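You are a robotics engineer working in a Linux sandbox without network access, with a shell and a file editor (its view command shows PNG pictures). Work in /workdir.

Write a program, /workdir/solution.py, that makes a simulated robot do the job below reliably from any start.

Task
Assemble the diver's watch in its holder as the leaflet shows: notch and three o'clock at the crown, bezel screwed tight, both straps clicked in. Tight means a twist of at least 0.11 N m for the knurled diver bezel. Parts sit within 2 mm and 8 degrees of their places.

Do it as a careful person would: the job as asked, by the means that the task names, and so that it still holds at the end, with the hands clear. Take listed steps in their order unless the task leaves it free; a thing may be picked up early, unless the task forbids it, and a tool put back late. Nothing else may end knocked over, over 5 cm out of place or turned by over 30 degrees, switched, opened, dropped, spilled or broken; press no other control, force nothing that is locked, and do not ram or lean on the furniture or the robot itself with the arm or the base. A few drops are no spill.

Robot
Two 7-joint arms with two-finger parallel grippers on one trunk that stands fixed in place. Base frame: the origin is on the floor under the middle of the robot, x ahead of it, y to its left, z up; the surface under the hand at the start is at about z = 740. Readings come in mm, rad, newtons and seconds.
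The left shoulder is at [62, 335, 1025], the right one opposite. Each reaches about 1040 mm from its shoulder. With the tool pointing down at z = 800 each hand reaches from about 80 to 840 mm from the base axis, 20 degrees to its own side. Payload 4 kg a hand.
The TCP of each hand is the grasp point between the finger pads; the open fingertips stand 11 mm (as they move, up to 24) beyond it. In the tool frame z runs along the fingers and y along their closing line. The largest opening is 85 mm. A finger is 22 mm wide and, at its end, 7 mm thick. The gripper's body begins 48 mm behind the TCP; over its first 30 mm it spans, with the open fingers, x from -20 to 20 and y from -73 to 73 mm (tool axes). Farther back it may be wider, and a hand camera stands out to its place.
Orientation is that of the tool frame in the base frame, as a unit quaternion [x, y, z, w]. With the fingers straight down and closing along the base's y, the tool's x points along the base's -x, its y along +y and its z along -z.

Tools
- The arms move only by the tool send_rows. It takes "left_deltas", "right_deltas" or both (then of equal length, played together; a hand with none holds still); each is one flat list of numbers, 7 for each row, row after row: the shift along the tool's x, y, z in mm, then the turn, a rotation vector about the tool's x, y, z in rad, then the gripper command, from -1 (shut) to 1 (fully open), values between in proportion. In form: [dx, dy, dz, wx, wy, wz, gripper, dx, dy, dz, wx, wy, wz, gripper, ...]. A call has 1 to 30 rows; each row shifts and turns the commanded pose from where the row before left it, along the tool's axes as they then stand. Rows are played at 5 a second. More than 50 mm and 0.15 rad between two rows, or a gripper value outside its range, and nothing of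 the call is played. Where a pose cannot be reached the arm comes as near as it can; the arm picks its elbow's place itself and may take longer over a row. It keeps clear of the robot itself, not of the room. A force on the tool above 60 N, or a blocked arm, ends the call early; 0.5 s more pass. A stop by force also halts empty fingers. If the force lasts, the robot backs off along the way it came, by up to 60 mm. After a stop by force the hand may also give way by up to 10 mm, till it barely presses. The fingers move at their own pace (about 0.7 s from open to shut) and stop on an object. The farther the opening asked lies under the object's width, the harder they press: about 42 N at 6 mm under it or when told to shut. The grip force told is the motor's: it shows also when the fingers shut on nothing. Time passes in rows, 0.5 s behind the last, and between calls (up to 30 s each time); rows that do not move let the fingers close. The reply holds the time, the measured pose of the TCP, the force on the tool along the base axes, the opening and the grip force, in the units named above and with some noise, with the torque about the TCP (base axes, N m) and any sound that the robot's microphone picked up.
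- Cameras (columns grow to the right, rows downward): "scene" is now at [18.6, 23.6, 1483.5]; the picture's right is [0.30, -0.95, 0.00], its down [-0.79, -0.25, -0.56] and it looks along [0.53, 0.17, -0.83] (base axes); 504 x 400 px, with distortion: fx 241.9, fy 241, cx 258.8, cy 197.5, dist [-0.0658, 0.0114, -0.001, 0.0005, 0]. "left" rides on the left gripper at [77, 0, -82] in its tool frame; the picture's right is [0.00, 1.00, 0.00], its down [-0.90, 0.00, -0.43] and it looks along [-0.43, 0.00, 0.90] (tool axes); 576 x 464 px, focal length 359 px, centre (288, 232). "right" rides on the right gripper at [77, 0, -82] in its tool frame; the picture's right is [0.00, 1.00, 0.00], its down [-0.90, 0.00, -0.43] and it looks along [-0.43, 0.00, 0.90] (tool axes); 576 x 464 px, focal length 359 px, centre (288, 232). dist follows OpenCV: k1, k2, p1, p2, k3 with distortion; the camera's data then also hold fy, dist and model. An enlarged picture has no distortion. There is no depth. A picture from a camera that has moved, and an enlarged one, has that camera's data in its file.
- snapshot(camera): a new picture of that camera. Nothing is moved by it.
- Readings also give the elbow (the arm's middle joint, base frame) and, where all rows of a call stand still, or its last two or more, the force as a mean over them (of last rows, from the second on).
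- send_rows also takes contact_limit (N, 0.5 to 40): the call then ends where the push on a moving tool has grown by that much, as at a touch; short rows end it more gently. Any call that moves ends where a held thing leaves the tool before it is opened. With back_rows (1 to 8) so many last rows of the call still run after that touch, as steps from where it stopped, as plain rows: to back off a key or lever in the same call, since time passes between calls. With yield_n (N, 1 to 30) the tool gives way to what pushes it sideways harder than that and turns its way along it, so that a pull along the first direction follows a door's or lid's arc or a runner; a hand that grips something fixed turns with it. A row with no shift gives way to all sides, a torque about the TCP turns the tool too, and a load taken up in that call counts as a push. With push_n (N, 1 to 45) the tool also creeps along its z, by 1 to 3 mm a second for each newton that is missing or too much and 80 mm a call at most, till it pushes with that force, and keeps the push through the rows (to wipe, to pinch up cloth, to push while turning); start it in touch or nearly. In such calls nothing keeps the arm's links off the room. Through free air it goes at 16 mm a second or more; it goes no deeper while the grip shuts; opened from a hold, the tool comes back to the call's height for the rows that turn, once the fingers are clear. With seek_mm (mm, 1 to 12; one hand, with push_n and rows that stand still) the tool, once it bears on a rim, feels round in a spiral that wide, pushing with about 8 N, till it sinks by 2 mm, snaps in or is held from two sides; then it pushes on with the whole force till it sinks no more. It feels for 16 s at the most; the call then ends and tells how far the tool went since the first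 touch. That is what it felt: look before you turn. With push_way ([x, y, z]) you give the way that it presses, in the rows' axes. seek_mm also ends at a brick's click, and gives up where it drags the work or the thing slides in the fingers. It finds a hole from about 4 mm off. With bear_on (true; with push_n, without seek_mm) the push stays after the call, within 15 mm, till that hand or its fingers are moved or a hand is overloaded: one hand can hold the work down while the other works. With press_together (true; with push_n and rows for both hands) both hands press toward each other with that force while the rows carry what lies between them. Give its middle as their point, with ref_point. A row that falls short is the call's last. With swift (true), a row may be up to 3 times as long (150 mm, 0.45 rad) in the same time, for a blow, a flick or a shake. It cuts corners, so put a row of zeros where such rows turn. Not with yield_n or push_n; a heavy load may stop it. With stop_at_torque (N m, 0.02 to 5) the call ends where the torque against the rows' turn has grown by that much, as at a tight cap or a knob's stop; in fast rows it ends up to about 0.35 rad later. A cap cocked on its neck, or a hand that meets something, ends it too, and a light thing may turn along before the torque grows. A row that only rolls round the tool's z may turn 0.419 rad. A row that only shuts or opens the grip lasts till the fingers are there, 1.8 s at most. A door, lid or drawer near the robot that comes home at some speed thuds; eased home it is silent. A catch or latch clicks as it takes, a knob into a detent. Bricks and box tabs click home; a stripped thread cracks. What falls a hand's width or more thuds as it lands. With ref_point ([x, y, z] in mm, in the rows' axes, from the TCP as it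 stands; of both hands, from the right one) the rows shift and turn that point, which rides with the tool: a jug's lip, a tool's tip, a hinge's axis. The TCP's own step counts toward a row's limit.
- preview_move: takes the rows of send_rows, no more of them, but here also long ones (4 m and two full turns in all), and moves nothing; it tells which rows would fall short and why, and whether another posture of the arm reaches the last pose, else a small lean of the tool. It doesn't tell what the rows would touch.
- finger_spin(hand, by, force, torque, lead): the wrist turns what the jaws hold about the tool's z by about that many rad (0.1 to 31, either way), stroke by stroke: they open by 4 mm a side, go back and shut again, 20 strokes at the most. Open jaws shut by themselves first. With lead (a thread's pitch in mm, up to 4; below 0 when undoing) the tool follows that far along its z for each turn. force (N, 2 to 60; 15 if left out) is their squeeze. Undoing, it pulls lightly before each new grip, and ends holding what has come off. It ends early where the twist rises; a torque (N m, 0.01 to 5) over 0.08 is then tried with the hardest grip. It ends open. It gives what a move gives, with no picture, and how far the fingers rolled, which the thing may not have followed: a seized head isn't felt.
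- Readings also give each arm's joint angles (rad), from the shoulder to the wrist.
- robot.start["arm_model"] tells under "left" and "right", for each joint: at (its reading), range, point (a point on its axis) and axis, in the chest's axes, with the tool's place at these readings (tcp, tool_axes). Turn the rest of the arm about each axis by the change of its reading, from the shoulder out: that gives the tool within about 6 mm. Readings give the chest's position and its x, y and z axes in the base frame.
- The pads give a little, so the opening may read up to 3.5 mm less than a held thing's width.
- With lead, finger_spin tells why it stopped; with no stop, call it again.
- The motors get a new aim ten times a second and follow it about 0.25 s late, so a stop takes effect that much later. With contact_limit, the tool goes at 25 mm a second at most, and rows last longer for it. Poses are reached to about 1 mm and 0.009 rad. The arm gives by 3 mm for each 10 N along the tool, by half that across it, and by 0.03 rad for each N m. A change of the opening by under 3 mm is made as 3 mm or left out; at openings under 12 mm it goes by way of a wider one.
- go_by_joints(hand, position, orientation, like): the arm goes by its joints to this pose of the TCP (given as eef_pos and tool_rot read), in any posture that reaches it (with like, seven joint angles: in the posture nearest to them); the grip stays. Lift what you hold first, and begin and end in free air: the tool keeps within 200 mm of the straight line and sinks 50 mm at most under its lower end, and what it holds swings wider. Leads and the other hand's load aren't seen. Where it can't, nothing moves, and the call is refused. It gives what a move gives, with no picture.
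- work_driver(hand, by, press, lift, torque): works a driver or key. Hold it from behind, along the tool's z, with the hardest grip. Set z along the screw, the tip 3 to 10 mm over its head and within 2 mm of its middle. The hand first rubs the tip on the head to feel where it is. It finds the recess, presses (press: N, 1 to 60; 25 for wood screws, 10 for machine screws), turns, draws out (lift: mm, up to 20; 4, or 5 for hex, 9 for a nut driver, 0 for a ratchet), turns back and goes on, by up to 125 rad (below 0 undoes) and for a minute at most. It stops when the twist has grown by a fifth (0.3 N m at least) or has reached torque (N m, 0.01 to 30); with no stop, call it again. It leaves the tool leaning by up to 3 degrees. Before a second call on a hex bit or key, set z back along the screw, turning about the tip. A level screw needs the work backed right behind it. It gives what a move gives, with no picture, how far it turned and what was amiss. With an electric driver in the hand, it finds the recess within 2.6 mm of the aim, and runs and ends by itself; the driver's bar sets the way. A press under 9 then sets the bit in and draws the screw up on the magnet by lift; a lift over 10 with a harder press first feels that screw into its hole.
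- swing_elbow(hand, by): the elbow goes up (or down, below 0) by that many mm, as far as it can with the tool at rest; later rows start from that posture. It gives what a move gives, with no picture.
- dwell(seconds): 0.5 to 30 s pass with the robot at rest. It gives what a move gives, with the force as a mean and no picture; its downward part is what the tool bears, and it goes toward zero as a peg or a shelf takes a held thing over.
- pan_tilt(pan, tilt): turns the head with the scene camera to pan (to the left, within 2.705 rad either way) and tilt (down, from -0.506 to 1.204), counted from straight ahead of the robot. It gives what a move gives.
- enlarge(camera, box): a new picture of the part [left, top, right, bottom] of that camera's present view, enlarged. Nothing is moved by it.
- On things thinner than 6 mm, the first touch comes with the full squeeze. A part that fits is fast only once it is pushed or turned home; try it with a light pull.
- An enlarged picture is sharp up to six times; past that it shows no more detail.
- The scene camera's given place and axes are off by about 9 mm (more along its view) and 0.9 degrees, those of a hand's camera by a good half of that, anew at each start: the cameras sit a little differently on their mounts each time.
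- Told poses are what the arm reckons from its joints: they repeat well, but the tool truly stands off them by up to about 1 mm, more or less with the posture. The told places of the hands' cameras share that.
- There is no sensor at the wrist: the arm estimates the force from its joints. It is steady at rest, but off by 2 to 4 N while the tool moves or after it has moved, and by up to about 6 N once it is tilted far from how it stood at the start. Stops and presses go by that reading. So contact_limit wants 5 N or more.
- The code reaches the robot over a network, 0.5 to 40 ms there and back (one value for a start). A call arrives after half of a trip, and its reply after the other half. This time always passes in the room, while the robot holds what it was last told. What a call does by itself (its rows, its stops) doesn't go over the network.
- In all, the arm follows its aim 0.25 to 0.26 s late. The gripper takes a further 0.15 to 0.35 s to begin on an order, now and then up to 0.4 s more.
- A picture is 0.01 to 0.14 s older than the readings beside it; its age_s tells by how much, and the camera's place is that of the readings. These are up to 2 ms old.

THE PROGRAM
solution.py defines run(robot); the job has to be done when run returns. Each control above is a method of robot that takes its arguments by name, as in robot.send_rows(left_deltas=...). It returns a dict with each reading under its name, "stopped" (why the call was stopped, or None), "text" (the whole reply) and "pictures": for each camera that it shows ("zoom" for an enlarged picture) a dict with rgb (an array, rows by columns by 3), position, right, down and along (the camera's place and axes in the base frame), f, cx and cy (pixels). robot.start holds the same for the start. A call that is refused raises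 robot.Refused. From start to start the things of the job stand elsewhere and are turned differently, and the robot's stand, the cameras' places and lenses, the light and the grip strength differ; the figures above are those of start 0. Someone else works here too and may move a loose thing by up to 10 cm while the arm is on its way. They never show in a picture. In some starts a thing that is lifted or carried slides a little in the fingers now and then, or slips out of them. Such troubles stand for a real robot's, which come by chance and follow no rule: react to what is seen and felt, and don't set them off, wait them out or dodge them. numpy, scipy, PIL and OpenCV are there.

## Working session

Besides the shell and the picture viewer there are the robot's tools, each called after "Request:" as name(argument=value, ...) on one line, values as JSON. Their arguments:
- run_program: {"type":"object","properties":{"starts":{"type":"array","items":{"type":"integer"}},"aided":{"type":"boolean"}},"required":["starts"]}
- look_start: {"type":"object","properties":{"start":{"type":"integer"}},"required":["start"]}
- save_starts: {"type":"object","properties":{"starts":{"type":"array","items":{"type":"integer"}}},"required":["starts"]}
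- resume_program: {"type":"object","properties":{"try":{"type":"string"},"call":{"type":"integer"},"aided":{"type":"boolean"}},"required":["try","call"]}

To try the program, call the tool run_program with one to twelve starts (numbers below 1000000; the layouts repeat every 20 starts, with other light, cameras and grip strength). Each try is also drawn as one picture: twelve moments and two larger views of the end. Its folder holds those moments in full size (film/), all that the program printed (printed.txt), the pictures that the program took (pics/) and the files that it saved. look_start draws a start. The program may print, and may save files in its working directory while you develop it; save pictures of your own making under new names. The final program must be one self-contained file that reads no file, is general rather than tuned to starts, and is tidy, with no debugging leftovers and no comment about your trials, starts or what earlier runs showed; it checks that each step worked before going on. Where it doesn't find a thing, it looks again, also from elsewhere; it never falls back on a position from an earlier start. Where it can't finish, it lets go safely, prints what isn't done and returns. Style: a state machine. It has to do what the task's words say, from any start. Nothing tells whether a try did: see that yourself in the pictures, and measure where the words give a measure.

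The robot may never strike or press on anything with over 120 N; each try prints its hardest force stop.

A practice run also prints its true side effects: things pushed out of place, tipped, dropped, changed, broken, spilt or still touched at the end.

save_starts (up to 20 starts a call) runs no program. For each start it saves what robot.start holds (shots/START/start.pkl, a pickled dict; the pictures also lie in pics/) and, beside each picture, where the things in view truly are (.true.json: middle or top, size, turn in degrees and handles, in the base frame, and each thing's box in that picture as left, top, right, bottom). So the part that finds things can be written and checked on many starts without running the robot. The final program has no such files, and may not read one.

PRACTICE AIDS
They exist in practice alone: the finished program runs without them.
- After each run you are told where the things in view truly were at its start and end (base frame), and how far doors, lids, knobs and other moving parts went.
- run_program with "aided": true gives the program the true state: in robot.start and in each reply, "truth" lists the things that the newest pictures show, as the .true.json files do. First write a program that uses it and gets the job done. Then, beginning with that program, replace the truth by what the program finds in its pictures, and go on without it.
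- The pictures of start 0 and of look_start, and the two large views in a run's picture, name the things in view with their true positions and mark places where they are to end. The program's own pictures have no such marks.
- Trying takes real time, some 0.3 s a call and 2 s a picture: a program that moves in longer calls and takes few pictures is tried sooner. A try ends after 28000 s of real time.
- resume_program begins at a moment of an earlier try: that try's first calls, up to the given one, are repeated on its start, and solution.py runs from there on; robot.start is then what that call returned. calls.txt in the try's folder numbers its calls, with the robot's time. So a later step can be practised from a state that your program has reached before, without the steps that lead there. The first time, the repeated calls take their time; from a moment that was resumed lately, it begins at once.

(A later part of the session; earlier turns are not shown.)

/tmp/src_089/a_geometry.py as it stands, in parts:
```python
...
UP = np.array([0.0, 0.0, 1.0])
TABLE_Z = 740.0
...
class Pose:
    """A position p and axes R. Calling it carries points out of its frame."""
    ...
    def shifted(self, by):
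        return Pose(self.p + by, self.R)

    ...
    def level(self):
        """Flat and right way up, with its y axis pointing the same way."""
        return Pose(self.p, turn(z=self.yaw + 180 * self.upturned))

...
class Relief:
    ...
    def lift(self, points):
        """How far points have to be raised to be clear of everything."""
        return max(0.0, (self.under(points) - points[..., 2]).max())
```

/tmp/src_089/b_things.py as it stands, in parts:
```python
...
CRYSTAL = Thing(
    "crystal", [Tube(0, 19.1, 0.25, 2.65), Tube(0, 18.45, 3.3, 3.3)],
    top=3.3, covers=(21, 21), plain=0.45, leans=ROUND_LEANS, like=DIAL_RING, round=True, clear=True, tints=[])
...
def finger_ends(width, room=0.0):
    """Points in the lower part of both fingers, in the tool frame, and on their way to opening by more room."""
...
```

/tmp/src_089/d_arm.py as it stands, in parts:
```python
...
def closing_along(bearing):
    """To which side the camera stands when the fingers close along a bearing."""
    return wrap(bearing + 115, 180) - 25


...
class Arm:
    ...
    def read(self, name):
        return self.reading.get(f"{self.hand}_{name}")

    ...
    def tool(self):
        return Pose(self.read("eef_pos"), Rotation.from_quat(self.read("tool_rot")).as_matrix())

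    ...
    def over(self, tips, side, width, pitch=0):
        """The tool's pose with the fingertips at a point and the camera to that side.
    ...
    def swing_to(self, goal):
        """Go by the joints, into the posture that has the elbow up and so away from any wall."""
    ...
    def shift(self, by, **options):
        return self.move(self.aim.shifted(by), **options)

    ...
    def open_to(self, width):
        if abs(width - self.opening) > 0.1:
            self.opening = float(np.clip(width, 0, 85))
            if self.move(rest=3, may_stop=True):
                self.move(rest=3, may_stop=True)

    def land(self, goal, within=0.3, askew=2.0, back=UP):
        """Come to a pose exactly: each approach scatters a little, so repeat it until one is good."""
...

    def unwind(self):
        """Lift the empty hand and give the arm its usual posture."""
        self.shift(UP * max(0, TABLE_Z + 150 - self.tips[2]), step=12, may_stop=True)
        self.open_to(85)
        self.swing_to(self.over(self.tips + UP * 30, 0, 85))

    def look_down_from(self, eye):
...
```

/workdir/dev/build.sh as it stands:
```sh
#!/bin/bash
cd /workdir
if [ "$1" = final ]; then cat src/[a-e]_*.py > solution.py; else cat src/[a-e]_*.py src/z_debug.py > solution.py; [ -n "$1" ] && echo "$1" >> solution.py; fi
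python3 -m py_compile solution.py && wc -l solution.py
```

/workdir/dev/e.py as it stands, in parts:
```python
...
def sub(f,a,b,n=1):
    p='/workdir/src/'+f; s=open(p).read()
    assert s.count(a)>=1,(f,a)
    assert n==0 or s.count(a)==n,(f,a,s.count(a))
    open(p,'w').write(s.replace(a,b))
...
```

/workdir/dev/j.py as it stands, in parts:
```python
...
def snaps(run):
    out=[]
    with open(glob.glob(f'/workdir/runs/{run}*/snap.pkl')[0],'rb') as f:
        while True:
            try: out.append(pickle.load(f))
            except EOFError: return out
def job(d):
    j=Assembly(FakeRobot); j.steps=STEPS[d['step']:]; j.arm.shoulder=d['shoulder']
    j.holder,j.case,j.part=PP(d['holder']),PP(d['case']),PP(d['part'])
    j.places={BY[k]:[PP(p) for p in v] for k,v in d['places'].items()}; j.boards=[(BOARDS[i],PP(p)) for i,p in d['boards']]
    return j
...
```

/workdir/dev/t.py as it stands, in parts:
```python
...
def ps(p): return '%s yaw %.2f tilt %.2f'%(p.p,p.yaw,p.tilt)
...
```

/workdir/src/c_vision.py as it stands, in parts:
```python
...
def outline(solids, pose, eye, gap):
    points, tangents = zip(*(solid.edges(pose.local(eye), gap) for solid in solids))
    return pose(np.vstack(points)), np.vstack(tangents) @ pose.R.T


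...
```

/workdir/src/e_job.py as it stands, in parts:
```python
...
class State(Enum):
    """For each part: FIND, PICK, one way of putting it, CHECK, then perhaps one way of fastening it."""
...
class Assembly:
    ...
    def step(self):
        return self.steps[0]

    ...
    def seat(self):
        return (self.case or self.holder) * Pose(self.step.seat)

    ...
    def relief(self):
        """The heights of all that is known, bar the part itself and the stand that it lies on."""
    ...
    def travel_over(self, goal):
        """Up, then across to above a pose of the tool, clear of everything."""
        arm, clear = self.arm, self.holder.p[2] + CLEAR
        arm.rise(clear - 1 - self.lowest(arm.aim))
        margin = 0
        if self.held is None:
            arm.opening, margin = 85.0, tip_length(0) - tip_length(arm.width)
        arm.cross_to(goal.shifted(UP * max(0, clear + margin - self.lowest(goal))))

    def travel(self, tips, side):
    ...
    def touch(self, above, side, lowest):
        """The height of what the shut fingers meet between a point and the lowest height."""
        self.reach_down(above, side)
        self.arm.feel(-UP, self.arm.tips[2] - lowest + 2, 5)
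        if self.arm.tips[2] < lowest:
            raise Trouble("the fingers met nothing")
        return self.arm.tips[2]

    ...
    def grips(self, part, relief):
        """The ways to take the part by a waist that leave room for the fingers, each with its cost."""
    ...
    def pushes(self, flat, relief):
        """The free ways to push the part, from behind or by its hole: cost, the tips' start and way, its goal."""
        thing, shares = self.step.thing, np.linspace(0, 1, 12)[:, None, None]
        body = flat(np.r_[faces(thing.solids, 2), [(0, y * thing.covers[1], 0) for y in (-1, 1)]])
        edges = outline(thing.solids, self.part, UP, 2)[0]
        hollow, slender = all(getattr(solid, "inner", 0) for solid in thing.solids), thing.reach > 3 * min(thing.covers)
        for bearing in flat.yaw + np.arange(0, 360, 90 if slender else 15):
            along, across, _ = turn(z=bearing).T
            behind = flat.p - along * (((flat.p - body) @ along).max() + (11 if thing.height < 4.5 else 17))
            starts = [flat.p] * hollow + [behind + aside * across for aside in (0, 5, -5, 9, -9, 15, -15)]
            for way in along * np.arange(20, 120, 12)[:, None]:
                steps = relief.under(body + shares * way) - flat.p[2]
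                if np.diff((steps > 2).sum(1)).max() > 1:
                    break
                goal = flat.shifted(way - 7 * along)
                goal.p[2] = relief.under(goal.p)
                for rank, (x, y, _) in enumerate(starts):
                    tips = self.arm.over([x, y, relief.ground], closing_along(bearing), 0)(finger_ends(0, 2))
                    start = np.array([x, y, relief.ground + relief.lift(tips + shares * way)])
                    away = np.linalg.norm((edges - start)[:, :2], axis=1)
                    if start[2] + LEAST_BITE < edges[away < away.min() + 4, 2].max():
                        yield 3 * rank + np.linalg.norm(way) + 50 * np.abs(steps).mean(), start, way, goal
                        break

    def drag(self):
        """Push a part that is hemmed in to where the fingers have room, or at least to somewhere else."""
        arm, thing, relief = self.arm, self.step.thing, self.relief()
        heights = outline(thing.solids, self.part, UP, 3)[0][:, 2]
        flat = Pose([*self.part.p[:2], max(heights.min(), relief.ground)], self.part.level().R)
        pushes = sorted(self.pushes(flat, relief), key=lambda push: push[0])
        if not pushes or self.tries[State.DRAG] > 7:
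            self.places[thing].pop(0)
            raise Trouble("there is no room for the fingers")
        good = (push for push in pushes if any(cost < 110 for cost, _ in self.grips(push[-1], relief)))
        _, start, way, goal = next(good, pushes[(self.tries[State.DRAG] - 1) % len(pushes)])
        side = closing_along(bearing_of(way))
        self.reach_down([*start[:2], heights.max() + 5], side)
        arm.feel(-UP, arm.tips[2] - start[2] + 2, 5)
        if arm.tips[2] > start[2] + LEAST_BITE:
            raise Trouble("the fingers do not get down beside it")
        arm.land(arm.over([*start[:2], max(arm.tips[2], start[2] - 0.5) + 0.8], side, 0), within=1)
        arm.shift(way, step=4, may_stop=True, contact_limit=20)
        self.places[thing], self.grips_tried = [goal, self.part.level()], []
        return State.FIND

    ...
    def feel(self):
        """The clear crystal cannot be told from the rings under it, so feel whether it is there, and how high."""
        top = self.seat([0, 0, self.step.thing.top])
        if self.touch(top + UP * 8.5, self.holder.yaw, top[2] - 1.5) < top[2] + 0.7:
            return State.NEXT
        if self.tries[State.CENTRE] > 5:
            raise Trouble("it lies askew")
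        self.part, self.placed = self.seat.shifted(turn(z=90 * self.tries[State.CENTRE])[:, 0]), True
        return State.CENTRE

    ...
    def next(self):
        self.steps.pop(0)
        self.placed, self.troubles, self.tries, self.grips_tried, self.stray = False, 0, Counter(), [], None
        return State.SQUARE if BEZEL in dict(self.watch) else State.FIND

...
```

```bash
cd /workdir; grep -E "^[A-Z]|\. [0-9]+ tips|TROUBLE|T stemmed|fit crown" runs/090_start164/log.txt | cut -c1-105 | sed 's/ Mz.*//' | sed -n 14,62p; grep -h "T stemmed" runs/089_start164/log.txt | tail -75 | head -3; awk '/^(CLICK|SHOVE|SQUARE|TIGHTEN|LAY_ON|CENTRE|DRAG|PICK)/{s=$1" "$2} /T stemmed/{ if ($6!=y) print s, $5,$6,$7,$9; y=$6}' runs/089_start164/log.txt | tail -32 | head -20 | tr '\n' ';'
```

```text
      . 1375 tips [46.  -0.1  3.4] b -0.3 F [12.13  1.97  0.09]
      . 1376 tips [46.43  0.4   2.7 ] b 0.1 F [1.72 0.79 1.14]
  TROUBLE Trouble('the crown does not go home')
RECOVER   call 1376 t 2266 cpu 1 w 0.0/23.6 
NUDGE   call 1377 t 2267 cpu 1 w 0.0/23.8 
      . 1378 tips [46.59  0.73 20.3 ] b 0.2 F [-0.8  0.9 -0.6]
      T stemmed diver crown [570.0, 181.0, 768.0] -91.0 12 [761.0, 774.0]
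      . 1380 tips [55.98 -0.08 28.49] b 0.3 F [-0.2  2.3 -0.3]
      . 1381 tips [56.06 -0.28 20.9 ] b 0.3 F [-0.12  2.15 -0.28]
      . 1382 tips [55.83  0.38 -2.3 ] b 0.1 F [-1.4  0.9 -0.2]
      . 1383 tips [44.33  0.16 -1.6 ] b 0.3 F [-0.3  1.5 -0.8]
      T stemmed diver crown [570.0, 183.0, 768.0] -92.0 9 [762.0, 774.0]
      . 1384 tips [44.73  0.16 -1.7 ] b 0.3 F [-0.33  1.47 -0.75]
      . 1385 tips [42.26  0.59 -1.8 ] b 0.3 F [-1.29  1.23 -0.31]
      T stemmed diver crown [570.0, 185.0, 768.0] -90.0 9 [763.0, 774.0]
      . 1386 tips [40.26 -0.01 -1.6 ] b 0.3 F [-0.77  1.55 -0.21]
      T stemmed diver crown [570.0, 187.0, 768.0] -90.0 4 [763.0, 773.0]
      . 1387 tips [40.03  0.29 -1.7 ] b 0.1 F [ 1.93  1.79 -0.27]
      T stemmed diver crown [570.0, 187.0, 768.0] -90.0 1 [764.0, 773.0]
      . 1388 tips [40.06  0.19 -1.4 ] b -0.1 F [ 5.1   1.96 -0.29]
      T stemmed diver crown [570.0, 187.0, 768.0] -90.0 2 [764.0, 773.0]
      . 1389 tips [44.56  0.03 -2.1 ] b 0.3 F [-0.86  1.44 -1.08]
      T stemmed diver crown [570.0, 187.0, 768.0] -90.0 4 [763.0, 773.0]
      . 1390 tips [45.59  0.16 20.  ] b 0.3 F [-2.9   1.09 -0.7 ]
      . 1392 tips [-44.99  40.01  34.26] b -0.4 F [-0.3  1.5 -0.7]
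      . 1395 tips [ 0.18  0.19 34.36] b -0.4 F [-0.9  0.8 -1.1]
REVIEW   call 1396 t 2292 cpu 3 w 84.8/0.0 
    fit crown [3, 4] [19.    0.26  0.02] yaw 1.1 tilt 0.0 met 0.27 moved [ 0.18  0.15 -0.18] [-0.    0.03
    fit crown [3, 4] [18.03  0.6  -1.16] yaw -1.5 tilt 4.0 met 0.39 moved [-1.79  0.49 -1.36] [-0.    4.0
    fit crown [3, 4] [26.27  0.73  1.27] yaw 0.1 tilt 3.7 met 0.25 moved [2.44 0.63 1.07] [-0.    3.72  0
    fit crown [3, 4] [26.93 -0.09  0.98] yaw -0.0 tilt 0.7 met 0.23 moved [-0.89 -0.19  0.78] [ 0.   -0.6
  TROUBLE Trouble('the crown is not at its seat')
RECOVER   call 1402 t 2298 cpu 5 w 84.8/0.1 
NUDGE   call 1403 t 2301 cpu 5 w 84.8/0.0 
      . 1405 tips [54.88 -0.3  34.56] b -0.4 F [0.5 1.1 0.2]
      . 1406 tips [54.73 -0.32 21.4 ] b -0.4 F [0.41 1.05 0.12]
      . 1407 tips [54.73  0.28 -2.2 ] b -0.4 F [-0.8  1.5  0. ]
      . 1408 tips [44.23  0.06 -2.  ] b -0.4 F [-0.8  0.5 -0.8]
      . 1409 tips [44.33  0.06 -2.1 ] b -0.4 F [-0.76  0.57 -0.82]
      . 1410 tips [41.43  0.35 -2.2 ] b -0.4 F [-0.9   1.56 -1.02]
      . 1411 tips [40.03 -0.15 -2.1 ] b -0.4 F [-0.1   1.45 -0.89]
      T stemmed diver crown [570.0, 187.0, 768.0] -91.0 0 [764.0, 773.0]
      . 1412 tips [40.06 -0.15 -1.9 ] b -0.5 F [ 3.38  1.54 -0.86]
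      T stemmed diver crown [570.0, 187.0, 768.0] -90.0 1 [764.0, 773.0]
      . 1413 tips [40.03 -0.05 -1.7 ] b -0.5 F [ 5.88  1.23 -0.87]
      T stemmed diver crown [570.0, 187.0, 768.0] -90.0 2 [764.0, 773.0]
      . 1414 tips [44.43  0.06 -1.9 ] b -0.4 F [-1.1   1.58  0.1 ]
      T stemmed diver crown [570.0, 187.0, 768.0] -91.0 4 [763.0, 773.0]
      . 1415 tips [44.43  0.16 20.5 ] b -0.4 F [-0.1  0.1 -1.5]
      T stemmed diver crown [569.0, 177.0, 767.0] -91.0 17 [759.0, 774.0]
      T stemmed diver crown [569.0, 177.0, 767.0] -92.0 17 [759.0, 774.0]
      T stemmed diver crown [569.0, 177.0, 767.0] -93.0 17 [759.0, 774.0]
PICK crown [569.0, 168.0, 769.0] 2;PICK crown [570.0, 167.0, 769.0] 2;PICK crown [569.0, 169.0, 769.0] 2;PICK crown [570.0, 172.0, 769.0] 2;PICK crown [569.0, 173.0, 769.0] 2;PICK crown [570.0, 177.0, 769.0] 2;PICK crown [569.0, 178.0, 769.0] 2;PICK crown [570.0, 181.0, 769.0] 2;PICK crown [570.0, 183.0, 769.0] 2;PICK crown [569.0, 185.0, 769.0] 2;PICK crown [570.0, 187.0, 769.0] 2;PICK crown [570.0, 186.0, 768.0] 9;PICK crown [570.0, 187.0, 768.0] 2;PICK dial [570.0, 186.0, 768.0] 4;PICK crystal [570.0, 184.0, 768.0] 9;TIGHTEN bezel [569.0, 178.0, 767.0] 17;TIGHTEN bezel [569.0, 179.0, 767.0] 17;TIGHTEN bezel [568.0, 178.0, 767.0] 17;TIGHTEN bezel [568.0, 179.0, 767.0] 17;TIGHTEN bezel [568.0, 178.0, 767.0] 17;
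```

```bash
cd /workdir; cp -r src /tmp/src_091; dev/build.sh '_stress(drops=1, only=(4, 5)); _D["stop"] = ("FIND", 6)'
```

```text
2202 solution.py
```

Request:
run_program(starts=[168,163,165,170,171,172], aided=true)

```text
start 168: the program ran to its end; ended at 760 s after 489 calls; force stops 0; side effects: pw crystal is still touched; picture: runs/091_start168/film.png
truly, at the start (base frame, mm): steel diver case middle [664.0, 270.0, 765.0], turned -90.0 degrees; notched casing ring middle [627.0, 344.0, 761.0], turned -90.0 degrees; blue dial movement middle [571.0, 270.0, 763.0], turned -90.0 degrees; stemmed diver crown middle [694.0, -19.0, 763.0], turned -113.0 degrees; orange dial ring middle [517.0, 344.0, 760.0], turned -90.0 degrees; thick diver crystal middle [481.0, 270.0, 761.0], turned -90.0 degrees; knurled diver bezel middle [663.0, -90.0, 763.0], turned -113.0 degrees; short diver strap middle [565.0, 31.0, 762.0], turned -113.0 degrees; long diver strap middle [534.0, -34.0, 761.0], turned -113.0 degrees; case parts board middle [577.0, 306.0, 750.0], turned -90.0 degrees; clock battery middle [507.0, -227.0, 761.0], turned -90.0 degrees; strap parts board middle [590.0, -19.0, 752.0], turned -113.0 degrees; rubber shaft washer middle [507.0, -305.0, 760.0], turned -90.0 degrees
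truly, at the end (base frame, mm): steel diver case middle [620.0, 156.0, 770.0], turned -90.0 degrees; notched casing ring middle [620.0, 156.0, 768.0], turned -89.0 degrees; blue dial movement middle [620.0, 156.0, 769.0], turned -89.0 degrees; stemmed diver crown middle [620.0, 136.0, 768.0], turned -90.0 degrees; orange dial ring middle [621.0, 156.0, 772.0], turned -107.0 degrees; thick diver crystal middle [620.0, 155.0, 775.0], turned -118.0 degrees; knurled diver bezel middle [663.0, -90.0, 763.0], turned -113.0 degrees; short diver strap middle [565.0, 31.0, 762.0], turned -113.0 degrees; long diver strap middle [534.0, -34.0, 761.0], turned -113.0 degrees; case parts board middle [577.0, 306.0, 750.0], turned -90.0 degrees; strap parts board middle [590.0, -19.0, 752.0], turned -113.0 degrees; leaflet middle [942.0, 45.0, 873.0], turned -89.0 degrees; knurled shaft nut middle [507.0, -415.0, 762.0], turned -90.0 degrees; brass shaft washer middle [507.0, -360.0, 760.0], turned -90.0 degrees; rubber shaft washer middle [507.0, -305.0, 760.0], turned -90.0 degrees; washer board middle [507.0, -315.0, 750.0], turned -90.0 degrees
PICK, casing ring: the fingers did not get hold of it
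SET_DOWN, dial ring: dropped on purpose
CHECK, dial ring: it is not at its seat
SET_DOWN, crystal: dropped on purpose
FEEL, crystal: the fingers met nothing

start 163: the program ran to its end; ended at 668 s after 467 calls; force stops 0; side effects: pw crystal is still touched; picture: runs/091_start163/film.png
truly, at the start (base frame, mm): steel diver case middle [619.0, 285.0, 765.0], turned -96.0 degrees; notched casing ring middle [588.0, 362.0, 761.0], turned -96.0 degrees; blue dial movement middle [526.0, 294.0, 763.0], turned -96.0 degrees; stemmed diver crown middle [608.0, 32.0, 763.0], turned -101.0 degrees; orange dial ring middle [479.0, 373.0, 760.0], turned -96.0 degrees; thick diver crystal middle [437.0, 303.0, 761.0], turned -96.0 degrees; knurled diver bezel middle [592.0, -44.0, 763.0], turned -101.0 degrees; short diver strap middle [472.0, 54.0, 762.0], turned -101.0 degrees; long diver strap middle [455.0, -16.0, 761.0], turned -101.0 degrees; case parts board middle [535.0, 330.0, 750.0], turned -96.0 degrees; strap parts board middle [506.0, 10.0, 752.0], turned -101.0 degrees; clock battery middle [407.0, -227.0, 761.0], turned -90.0 degrees; rubber shaft washer middle [407.0, -305.0, 760.0], turned -90.0 degrees; leaflet middle [819.0, 226.0, 873.0], turned -84.0 degrees; washer board middle [407.0, -315.0, 750.0], turned -90.0 degrees
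truly, at the end (base frame, mm): steel diver case middle [520.0, 156.0, 770.0], turned -90.0 degrees; notched casing ring middle [520.0, 156.0, 768.0], turned -90.0 degrees; blue dial movement middle [520.0, 156.0, 769.0], turned -91.0 degrees; stemmed diver crown middle [520.0, 136.0, 768.0], turned -90.0 degrees; orange dial ring middle [520.0, 156.0, 773.0], turned -108.0 degrees; thick diver crystal middle [520.0, 155.0, 775.0], turned -134.0 degrees; knurled diver bezel middle [592.0, -44.0, 763.0], turned -101.0 degrees; short diver strap middle [472.0, 54.0, 762.0], turned -101.0 degrees; long diver strap middle [455.0, -16.0, 761.0], turned -101.0 degrees; strap parts board middle [506.0, 10.0, 752.0], turned -101.0 degrees; case parts board middle [535.0, 330.0, 750.0], turned -96.0 degrees; leaflet middle [819.0, 226.0, 873.0], turned -84.0 degrees; knurled shaft nut middle [407.0, -415.0, 762.0], turned -90.0 degrees; brass shaft washer middle [407.0, -360.0, 760.0], turned -90.0 degrees; rubber shaft washer middle [407.0, -305.0, 760.0], turned -90.0 degrees; washer board middle [407.0, -315.0, 750.0], turned -90.0 degrees
SET_DOWN, dial ring: dropped on purpose
CHECK, dial ring: it is not at its seat
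CHECK, dial ring: stopped in row 6 (left hand): the arm was blocked; the commanded pose is now the measured one
SET_DOWN, crystal: dropped on purpose
FEEL, crystal: the fingers met nothing

start 165: the program ran to its end; ended at 1351 s after 794 calls; force stops 0; side effects: none; picture: runs/091_start165/film.png
truly, at the start (base frame, mm): steel diver case middle [626.0, 300.0, 765.0], turned -85.0 degrees; notched casing ring middle [582.0, 370.0, 761.0], turned -85.0 degrees; blue dial movement middle [534.0, 291.0, 763.0], turned -85.0 degrees; stemmed diver crown middle [594.0, 49.0, 763.0], turned -90.0 degrees; orange dial ring middle [472.0, 360.0, 760.0], turned -85.0 degrees; thick diver crystal middle [444.0, 283.0, 761.0], turned -85.0 degrees; knurled diver bezel middle [595.0, -28.0, 763.0], turned -90.0 degrees; short diver strap middle [457.0, 44.0, 762.0], turned -90.0 degrees; long diver strap middle [455.0, -28.0, 761.0], turned -90.0 degrees; clock battery middle [407.0, -177.0, 761.0], turned -90.0 degrees; strap parts board middle [499.0, 8.0, 752.0], turned -90.0 degrees; rubber shaft washer middle [407.0, -255.0, 760.0], turned -90.0 degrees; washer board middle [407.0, -265.0, 750.0], turned -90.0 degrees; brass shaft washer middle [407.0, -310.0, 760.0], turned -90.0 degrees; case parts board middle [535.0, 327.0, 750.0], turned -85.0 degrees; blue dial pan middle [570.0, -280.0, 760.0], turned -90.0 degrees
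truly, at the end (base frame, mm): steel diver case middle [520.0, 206.0, 770.0], turned -90.0 degrees; notched casing ring middle [520.0, 206.0, 768.0], turned -90.0 degrees; blue dial movement middle [520.0, 206.0, 770.0], turned -87.0 degrees; orange dial ring middle [520.0, 207.0, 773.0], turned -138.0 degrees; thick diver crystal middle [464.0, 231.0, 742.0], turned -130.0 degrees; knurled diver bezel middle [595.0, -28.0, 763.0], turned -90.0 degrees; short diver strap middle [457.0, 44.0, 762.0], turned -90.0 degrees; long diver strap middle [455.0, -28.0, 761.0], turned -90.0 degrees; case parts board middle [537.0, 346.0, 750.0], turned -90.0 degrees; knurled shaft nut middle [407.0, -365.0, 762.0], turned -90.0 degrees; brass shaft washer middle [407.0, -310.0, 760.0], turned -90.0 degrees; rubber shaft washer middle [407.0, -255.0, 760.0], turned -90.0 degrees; washer board middle [407.0, -265.0, 750.0], turned -90.0 degrees; strap parts board middle [499.0, 8.0, 752.0], turned -90.0 degrees; clock battery middle [407.0, -177.0, 761.0], turned -90.0 degrees; wooden clock case middle [579.0, -465.0, 751.0], turned -90.0 degrees
SET_DOWN, dial ring: dropped on purpose
CHECK, dial ring: it is not at its seat
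SET_DOWN, crystal: dropped on purpose
FEEL, crystal: the fingers met nothing
DRAG, crystal: there is no room for the fingers
DRAG, crystal: there is no room for the fingers
DRAG, crystal: there is no room for the fingers
DRAG, crystal: there is no room for the fingers
DRAG, crystal: there is no room for the fingers
DRAG, crystal: there is no room for the fingers
DRAG, crystal: there is no room for the fingers
DRAG, crystal: there is no room for the fingers
DRAG, crystal: there is no room for the fingers
DRAG, crystal: there is no room for the fingers
DRAG, crystal: there is no room for the fingers
Not done: crystal, bezel, short strap, long strap

start 170: the program ran to its end; ended at 670 s after 450 calls; force stops 0; side effects: pw crystal is still touched; picture: runs/091_start170/film.png
truly, at the start (base frame, mm): steel diver case middle [679.0, 284.0, 765.0], turned -94.0 degrees; notched casing ring middle [647.0, 361.0, 761.0], turned -94.0 degrees; blue dial movement middle [586.0, 291.0, 763.0], turned -94.0 degrees; stemmed diver crown middle [692.0, 59.0, 763.0], turned -81.0 degrees; orange dial ring middle [537.0, 369.0, 760.0], turned -94.0 degrees; thick diver crystal middle [497.0, 298.0, 761.0], turned -94.0 degrees; knurled diver bezel middle [703.0, -18.0, 763.0], turned -81.0 degrees; short diver strap middle [557.0, 33.0, 762.0], turned -81.0 degrees; long diver strap middle [565.0, -39.0, 761.0], turned -81.0 degrees; clock battery middle [457.0, -227.0, 761.0], turned -90.0 degrees; strap parts board middle [604.0, 3.0, 752.0], turned -81.0 degrees; rubber shaft washer middle [457.0, -305.0, 760.0], turned -90.0 degrees; washer board middle [457.0, -315.0, 750.0], turned -90.0 degrees; case parts board middle [594.0, 327.0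, 750.0], turned -94.0 degrees; brass shaft washer middle [457.0, -360.0, 760.0], turned -90.0 degrees; blue dial pan middle [620.0, -330.0, 760.0], turned -90.0 degrees
truly, at the end (base frame, mm): steel diver case middle [569.0, 155.0, 770.0], turned -90.0 degrees; notched casing ring middle [569.0, 155.0, 768.0], turned -89.0 degrees; blue dial movement middle [569.0, 155.0, 769.0], turned -90.0 degrees; stemmed diver crown middle [569.0, 135.0, 768.0], turned -89.0 degrees; orange dial ring middle [570.0, 155.0, 772.0], turned -108.0 degrees; thick diver crystal middle [569.0, 155.0, 775.0], turned -153.0 degrees; knurled diver bezel middle [703.0, -18.0, 763.0], turned -81.0 degrees; short diver strap middle [557.0, 33.0, 762.0], turned -81.0 degrees; long diver strap middle [565.0, -39.0, 761.0], turned -81.0 degrees; strap parts board middle [604.0, 3.0, 752.0], turned -81.0 degrees; case parts board middle [594.0, 327.0, 750.0], turned -94.0 degrees; knurled shaft nut middle [457.0, -415.0, 762.0], turned -90.0 degrees; brass shaft washer middle [457.0, -360.0, 760.0], turned -90.0 degrees; rubber shaft washer middle [457.0, -305.0, 760.0], turned -90.0 degrees; washer board middle [457.0, -315.0, 750.0], turned -90.0 degrees; clock battery middle [457.0, -227.0, 761.0], turned -90.0 degrees
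SET_DOWN, dial ring: dropped on purpose
CHECK, dial ring: it is not at its seat
SET_DOWN, crystal: dropped on purpose
FEEL, crystal: the fingers met nothing
PICK, crystal: something is in the way of the hand

start 171: the program ran to its end; ended at 632 s after 433 calls; force stops 0; side effects: pw crystal is still touched; picture: runs/091_start171/film.png
truly, at the start (base frame, mm): steel diver case middle [534.0, 263.0, 765.0], turned -88.0 degrees; notched casing ring middle [493.0, 336.0, 761.0], turned -88.0 degrees; blue dial movement middle [441.0, 260.0, 763.0], turned -88.0 degrees; stemmed diver crown middle [555.0, 79.0, 763.0], turned -87.0 degrees; orange dial ring middle [383.0, 332.0, 760.0], turned -88.0 degrees; thick diver crystal middle [351.0, 257.0, 761.0], turned -88.0 degrees; knurled diver bezel middle [559.0, 1.0, 763.0], turned -87.0 degrees; short diver strap middle [418.0, 66.0, 762.0], turned -87.0 degrees; long diver strap middle [419.0, -6.0, 761.0], turned -87.0 degrees; case parts board middle [445.0, 296.0, 750.0], turned -88.0 degrees; strap parts board middle [462.0, 32.0, 752.0], turned -87.0 degrees; clock battery middle [357.0, -227.0, 761.0], turned -90.0 degrees; rubber shaft washer middle [357.0, -305.0, 760.0], turned -90.0 degrees; washer board middle [357.0, -315.0, 750.0], turned -90.0 degrees; brass shaft washer middle [357.0, -360.0, 760.0], turned -90.0 degrees; blue dial pan middle [520.0, -330.0, 760.0], turned -90.0 degrees
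truly, at the end (base frame, mm): steel diver case middle [471.0, 155.0, 770.0], turned -90.0 degrees; notched casing ring middle [471.0, 155.0, 768.0], turned -91.0 degrees; blue dial movement middle [471.0, 155.0, 769.0], turned -89.0 degrees; stemmed diver crown middle [471.0, 134.0, 768.0], turned -84.0 degrees; orange dial ring middle [471.0, 154.0, 773.0], turned -96.0 degrees; thick diver crystal middle [472.0, 157.0, 776.0], turned -147.0 degrees; knurled diver bezel middle [559.0, 1.0, 763.0], turned -87.0 degrees; short diver strap middle [418.0, 66.0, 762.0], turned -87.0 degrees; long diver strap middle [419.0, -6.0, 761.0], turned -87.0 degrees; strap parts board middle [462.0, 32.0, 752.0], turned -87.0 degrees; case parts board middle [445.0, 296.0, 750.0], turned -88.0 degrees; knurled shaft nut middle [357.0, -415.0, 762.0], turned -90.0 degrees; brass shaft washer middle [357.0, -360.0, 760.0], turned -90.0 degrees; rubber shaft washer middle [357.0, -305.0, 760.0], turned -90.0 degrees; washer board middle [357.0, -315.0, 750.0], turned -90.0 degrees; clock battery middle [357.0, -227.0, 761.0], turned -90.0 degrees
SET_DOWN, dial ring: dropped on purpose
CHECK, dial ring: it is not at its seat
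SET_DOWN, crystal: dropped on purpose
FEEL, crystal: the fingers met nothing
SET_DOWN, crystal: stopped in row 3 (left hand): the held thing left the tool; the commanded pose is now the measured one

start 172: the program ran to its end; ended at 986 s after 616 calls; force stops 0; side effects: pw crystal is still touched; picture: runs/091_start172/film.png
truly, at the start (base frame, mm): steel diver case middle [548.0, 285.0, 765.0], turned -85.0 degrees; notched casing ring middle [504.0, 355.0, 761.0], turned -85.0 degrees; blue dial movement middle [456.0, 277.0, 763.0], turned -85.0 degrees; stemmed diver crown middle [548.0, -8.0, 763.0], turned -114.0 degrees; orange dial ring middle [394.0, 345.0, 760.0], turned -85.0 degrees; thick diver crystal middle [366.0, 268.0, 761.0], turned -85.0 degrees; knurled diver bezel middle [517.0, -79.0, 763.0], turned -114.0 degrees; short diver strap middle [420.0, 42.0, 762.0], turned -114.0 degrees; long diver strap middle [388.0, -23.0, 761.0], turned -114.0 degrees; strap parts board middle [444.0, -8.0, 752.0], turned -114.0 degrees; clock battery middle [307.0, -227.0, 761.0], turned -90.0 degrees; case parts board middle [457.0, 313.0, 750.0], turned -85.0 degrees; rubber shaft washer middle [307.0, -305.0, 760.0], turned -90.0 degrees; washer board middle [307.0, -315.0, 750.0], turned -90.0 degrees; blue dial pan middle [470.0, -330.0, 760.0], turned -90.0 degrees; leaflet middle [745.0, 197.0, 873.0], turned -92.0 degrees
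truly, at the end (base frame, mm): steel diver case middle [419.0, 155.0, 770.0], turned -93.0 degrees; notched casing ring middle [419.0, 155.0, 768.0], turned -93.0 degrees; blue dial movement middle [420.0, 155.0, 769.0], turned -94.0 degrees; stemmed diver crown middle [418.0, 135.0, 768.0], turned -93.0 degrees; orange dial ring middle [419.0, 155.0, 773.0], turned -157.0 degrees; thick diver crystal middle [420.0, 155.0, 776.0], turned -150.0 degrees; knurled diver bezel middle [517.0, -79.0, 763.0], turned -114.0 degrees; short diver strap middle [420.0, 42.0, 762.0], turned -114.0 degrees; long diver strap middle [388.0, -23.0, 761.0], turned -114.0 degrees; case parts board middle [457.0, 313.0, 750.0], turned -85.0 degrees; strap parts board middle [444.0, -8.0, 752.0], turned -114.0 degrees; knurled shaft nut middle [307.0, -415.0, 762.0], turned -90.0 degrees; brass shaft washer middle [307.0, -360.0, 760.0], turned -90.0 degrees; rubber shaft washer middle [307.0, -305.0, 760.0], turned -90.0 degrees; blue dial pan middle [470.0, -330.0, 760.0], turned -90.0 degrees; washer board middle [307.0, -315.0, 750.0], turned -90.0 degrees
SET_DOWN, case: stopped in row 9 (left hand): the held thing left the tool; the commanded pose is now the measured one
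SET_DOWN, dial ring: dropped on purpose
CHECK, dial ring: it is not at its seat
SET_DOWN, dial ring: stopped in row 3 (left hand): the held thing left the tool; the commanded pose is now the measured one
CHECK, dial ring: it is not at its seat
SET_DOWN, crystal: dropped on purpose
FEEL, crystal: the fingers met nothing
FIND, crystal: stopped in row 3 (left hand): the arm was blocked (upper arm on something outside); the commanded pose is now the measured one
PICK, crystal: the place is out of reach
PICK, crystal: stopped in row 5 (left hand): the arm was blocked (upper arm on something outside); the commanded pose is now the measured one
```

```bash
cd /workdir; for r in 172 163; do echo == $r; grep -E "^[A-Z]|grip of|TROUBLE|elbow|  !" runs/091_start$r/log.txt | grep -B7 -A1 "  !.*blocked" | cut -c1-170 | sed 's/ cpu.*//'; done; echo == 165;  grep -E "^[A-Z]|grip of|T thick" runs/091_start165/log.txt | sed -n '/^FEEL crystal/,$p' | grep -v "^RECOVER\|^FIND\|^PICK" | sed 's/  call.*//' | cut -c1-110 | uniq | head -16
```

```text
== 172
  TROUBLE Trouble('the fingers met nothing')
RECOVER crystal  call 426 t 638
FIND crystal  call 432 t 651
PICK crystal  call 457 t 689
    grip of part [385.41 227.7  748.07] yaw -83.1 tilt 19.4 side 96 tips [-0.83  6.86  6.25] w 38.3 pitch 45 aside grounded True
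SET_ASIDE crystal  call 469 t 720
FIND crystal  call 481 t 736
      ! 486 send_rows ['left hand out of reach, approached as far as the arm can: row 3 (row 3: joint 4 at its end (1 is at the shoulder); short by 3.0 mm and 0.087 rad)'
      elbow [399.0, 435.0, 1251.9] [395.2 293.4 816.6] [-0.272, 1.016, -1.307, 2.512, -1.497, -1.475, 0.38]
  TROUBLE Trouble('stopped in row 3 (left hand): the arm was blocked (upper arm on something outside); the commanded pose is now the measured one')
RECOVER crystal  call 486 t 747
      ! 488 send_rows ['the left upper arm leant on something, up to 45 N', 'stopped in row 5 (left hand): the arm was blocked (upper arm on something outside); the comma
      ! 489 go_by_joints ['the left upper arm leant on something, up to 16 N']
--
    grip of part [407.39 296.46 749.11] yaw -84.4 tilt 0.0 side 51 tips [4.94 6.01 8.32] w 38.3 pitch 45  grounded True
      ! 536 send_rows ['left hand out of reach, approached as far as the arm can: row 1 (row 1: joint 4 at its end (1 is at the shoulder); short by 1.0 mm and 0.087 rad)'
  TROUBLE Trouble('the place is out of reach')
RECOVER crystal  call 536 t 860
FIND crystal  call 540 t 866
PICK crystal  call 552 t 878
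    grip of part [407.48 296.28 749.11] yaw -84.4 tilt 0.0 side 81 tips [1.27 7.67 8.32] w 38.3 pitch 45  grounded True
      ! 558 send_rows ['the left upper arm leant on something, up to 30 N', 'stopped in row 5 (left hand): the arm was blocked (upper arm on something outside); the comma
  TROUBLE Trouble('stopped in row 5 (left hand): the arm was blocked (upper arm on something outside); the commanded pose is now the measured one')
== 163
RECOVER dial ring  call 254 t 324
FIND dial ring  call 258 t 334
      elbow [319.1, 423.1, 1342.9] [529.9 368.3 808.3] [-0.325, 0.719, -0.374, 1.726, 0.349, 0.768, 1.443]
PICK dial ring  call 286 t 376
    grip of part [487.71 330.87 749.01] yaw -95.6 tilt 0.0 side 69 tips [2.73 7.28 8.32] w 37.7 pitch 45  grounded True
SET_DOWN dial ring  call 303 t 414
CHECK dial ring  call 312 t 425
      ! 317 send_rows ['the left upper arm leant on something, up to 79 N', 'stopped in row 6 (left hand): the arm was blocked; the commanded pose is now the measured one
  TROUBLE Trouble('stopped in row 6 (left hand): the arm was blocked; the commanded pose is now the measured one')
RECOVER dial ring  call 317 t 434
      ! 319 send_rows ['the left upper arm leant on something, up to 66 N', 'stopped in row 5 (left hand): the arm was blocked (upper arm on something outside); the comma
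CHECK dial ring  call 321 t 448
== 165
FEEL crystal
    grip of none, part [471.7  227.92 750.19] yaw -88.7 tilt 30.9
SHOVE crystal
      T thick diver crystal [472.0, 230.0, 746.0] -130.0 13 [738.0, 754.0]
    grip of none, part [471.76 230.05 745.3 ] yaw -90.3 tilt 12.6
SHOVE crystal
DRAG crystal
      T thick diver crystal [464.0, 231.0, 742.0] -130.0 0 [740.0, 743.0]
    grip of none, part [464.18 230.41 740.11] yaw -90.5 tilt 0.0
SHOVE crystal
DRAG crystal
    grip of none, part [464.2  230.26 740.9 ] yaw -90.5 tilt 4.9
SHOVE crystal
DRAG crystal
    grip of none, part [464.47 230.46 741.11] yaw -90.4 tilt 4.2
SHOVE crystal
```

```bash
cd /workdir; python3 - <<'E'
exec(open('dev/e.py').read())
sub('d_arm.py','''    def unwind(self):
        """Lift the empty hand and give the arm its usual posture."""
        self.shift(UP * max(0, TABLE_Z + 150 - self.tips[2]), step=12, may_stop=True)
        self.open_to(85)
        self.swing_to(self.over(self.tips + UP * 30, 0, 85))
''','''    def unwind(self, goal=None):
        """Lift the empty hand and give the arm its usual posture, where it is or high above a pose of the tool."""
        self.shift(UP * max(0, TABLE_Z + 150 - self.tips[2]), step=12, may_stop=True)
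        self.open_to(85)
        self.swing_to(goal.shifted(UP * 130) if goal else self.over(self.tips + UP * 30, 0, 85))
''')
sub('e_job.py','''        if self.held is None:
            arm.opening, margin =''','''        if self.held is None:
            if max(arm.aim.tilt, goal.tilt) > 35:                       # pitching by rows swings the elbow out
                arm.unwind(goal)
            arm.opening, margin =''')
sub('e_job.py','''        top = self.seat([0, 0, self.step.thing.top])
        if self.touch(top + UP * 8.5, self.holder.yaw, top[2] - 1.5) < top[2] + 0.7:
            return State.NEXT
''','''        top = self.seat([0, 0, self.step.thing.top])
        low = self.touch(top + UP * 8.5, self.holder.yaw, top[2] - 1.5) < top[2] + 0.7
        if low and (not self.troubles or self.tries[State.CENTRE] > 1):     # it may have fallen with an edge on the rim
            return State.NEXT
''')
sub('e_job.py','''                        yield 3 * rank + np.linalg.norm(way) + 50 * np.abs(steps).mean(), start, way, goal
                        break
''','''                        yield 3 * rank + cost, start, way, goal
                        break
                else:
                    top = flat([0, 0, thing.height])
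                    tips = self.arm.over(top, closing_along(bearing), 0)(finger_ends(0, 2))
                    if thing.clear and not relief.lift(tips + shares * way):
                        yield 100 + cost, top, way, goal
''')
sub('e_job.py','''                goal = flat.shifted(way - 7 * along)
''','''                cost, goal = np.linalg.norm(way) + 50 * np.abs(steps).mean(), flat.shifted(way - 7 * along)
''')
sub('e_job.py','''"""The free ways to push the part, from behind or by its hole: cost, the tips' start and way, its goal."""''','''"""The free ways to push the part, from behind, by its hole or top: cost, the tips' start and way, its goal."""''')
sub('e_job.py','''        arm.land(arm.over([*start[:2], max(arm.tips[2], start[2] - 0.5) + 0.8], side, 0), within=1)
''','''        if not (thing.clear and math.dist(start[:2], flat.p[:2]) < 1):      # on its top, they keep pressing
            arm.land(arm.over([*start[:2], max(arm.tips[2], start[2] - 0.5) + 0.8], side, 0), within=1)
''')
E
awk 'length>120' src/[a-e]_*.py; grep -n -B1 -A4 "def tilt" src/a_geometry.py; cat > /tmp/dg.py <<'E'
exec(open('/workdir/dev/j.py').read())
d=[d for d in snaps('091_start165') if d['state']=='DRAG'][1]; j=job(d); print(d['n'], ps(j.part))
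rel=j.relief(); h=outline(CRYSTAL.solids,j.part,UP,3)[0][:,2]; flat=Pose([*j.part.p[:2],max(h.min(),rel.ground)],j.part.level().R)
P=sorted(j.pushes(flat,rel),key=lambda p:p[0]); print(len(P))
for p in P[:4]: print(round(p[0]),p[1],p[2])
g=next((p for p in P if any(c<110 for c,_ in j.grips(p[-1],rel))),None); print('good',g and (g[0],g[1],g[2]))
E
python3 /tmp/dg.py
```

```text
83-    @property
84:    def tilt(self):
85-        return math.degrees(math.acos(min(1.0, abs(self.R[2, 2]))))
86-
87-    @property
88-    def upturned(self):
392 [464.18 230.41 740.11] yaw -90.50 tilt 0.00
24
133 [464.18 230.41 743.66] [-17.23  10.15   0.  ]
133 [464.18 230.41 743.66] [-19.27   5.34   0.  ]
133 [464.18 230.41 743.66] [-20.     0.17   0.  ]
133 [464.18 230.41 743.66] [-9.85 17.41  0.  ]
good (np.float64(144.54310344827587), array([464.18, 230.41, 743.66]), array([-27.57,  16.24,   0.  ]))
```

```bash
cd /workdir; ls; ls runs | tail -5; wc -l src/*.py; diff -r /tmp/src_091 src | head -200
```

```text
__pycache__
dev
pics
runs
shots
solution.py
src
start0
091_start165
091_start168
091_start170
091_start171
091_start172
   218 src/a_geometry.py
   176 src/b_things.py
   422 src/c_vision.py
   244 src/d_arm.py
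   969 src/e_job.py
   181 src/z_debug.py
  2210 total
diff -r /tmp/src_091/d_arm.py src/d_arm.py
224,225c224,225
<     def unwind(self):
<         """Lift the empty hand and give the arm its usual posture."""
---
>     def unwind(self, goal=None):
>         """Lift the empty hand and give the arm its usual posture, where it is or high above a pose of the tool."""
228c228
<         self.swing_to(self.over(self.tips + UP * 30, 0, 85))
---
>         self.swing_to(goal.shifted(UP * 130) if goal else self.over(self.tips + UP * 30, 0, 85))
diff -r /tmp/src_091/e_job.py src/e_job.py
242a243,244
>             if max(arm.aim.tilt, goal.tilt) > 35:                       # pitching by rows swings the elbow out
>                 arm.unwind(goal)
567c569
<         """The free ways to push the part, from behind or by its hole: cost, the tips' start and way, its goal."""
---
>         """The free ways to push the part, from behind, by its hole or top: cost, the tips' start and way, its goal."""
580c582
<                 goal = flat.shifted(way - 7 * along)
---
>                 cost, goal = np.linalg.norm(way) + 50 * np.abs(steps).mean(), flat.shifted(way - 7 * along)
587c589
<                         yield 3 * rank + np.linalg.norm(way) + 50 * np.abs(steps).mean(), start, way, goal
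---
>                         yield 3 * rank + cost, start, way, goal
588a591,595
>                 else:
>                     top = flat([0, 0, thing.height])
>                     tips = self.arm.over(top, closing_along(bearing), 0)(finger_ends(0, 2))
>                     if thing.clear and not relief.lift(tips + shares * way):
>                         yield 100 + cost, top, way, goal
606c613,614
<         arm.land(arm.over([*start[:2], max(arm.tips[2], start[2] - 0.5) + 0.8], side, 0), within=1)
---
>         if not (thing.clear and math.dist(start[:2], flat.p[:2]) < 1):      # on its top, they keep pressing
>             arm.land(arm.over([*start[:2], max(arm.tips[2], start[2] - 0.5) + 0.8], side, 0), within=1)
785c793,794
<         if self.touch(top + UP * 8.5, self.holder.yaw, top[2] - 1.5) < top[2] + 0.7:
---
>         low = self.touch(top + UP * 8.5, self.holder.yaw, top[2] - 1.5) < top[2] + 0.7
>         if low and (not self.troubles or self.tries[State.CENTRE] > 1):     # it may have fallen with an edge on the rim
```

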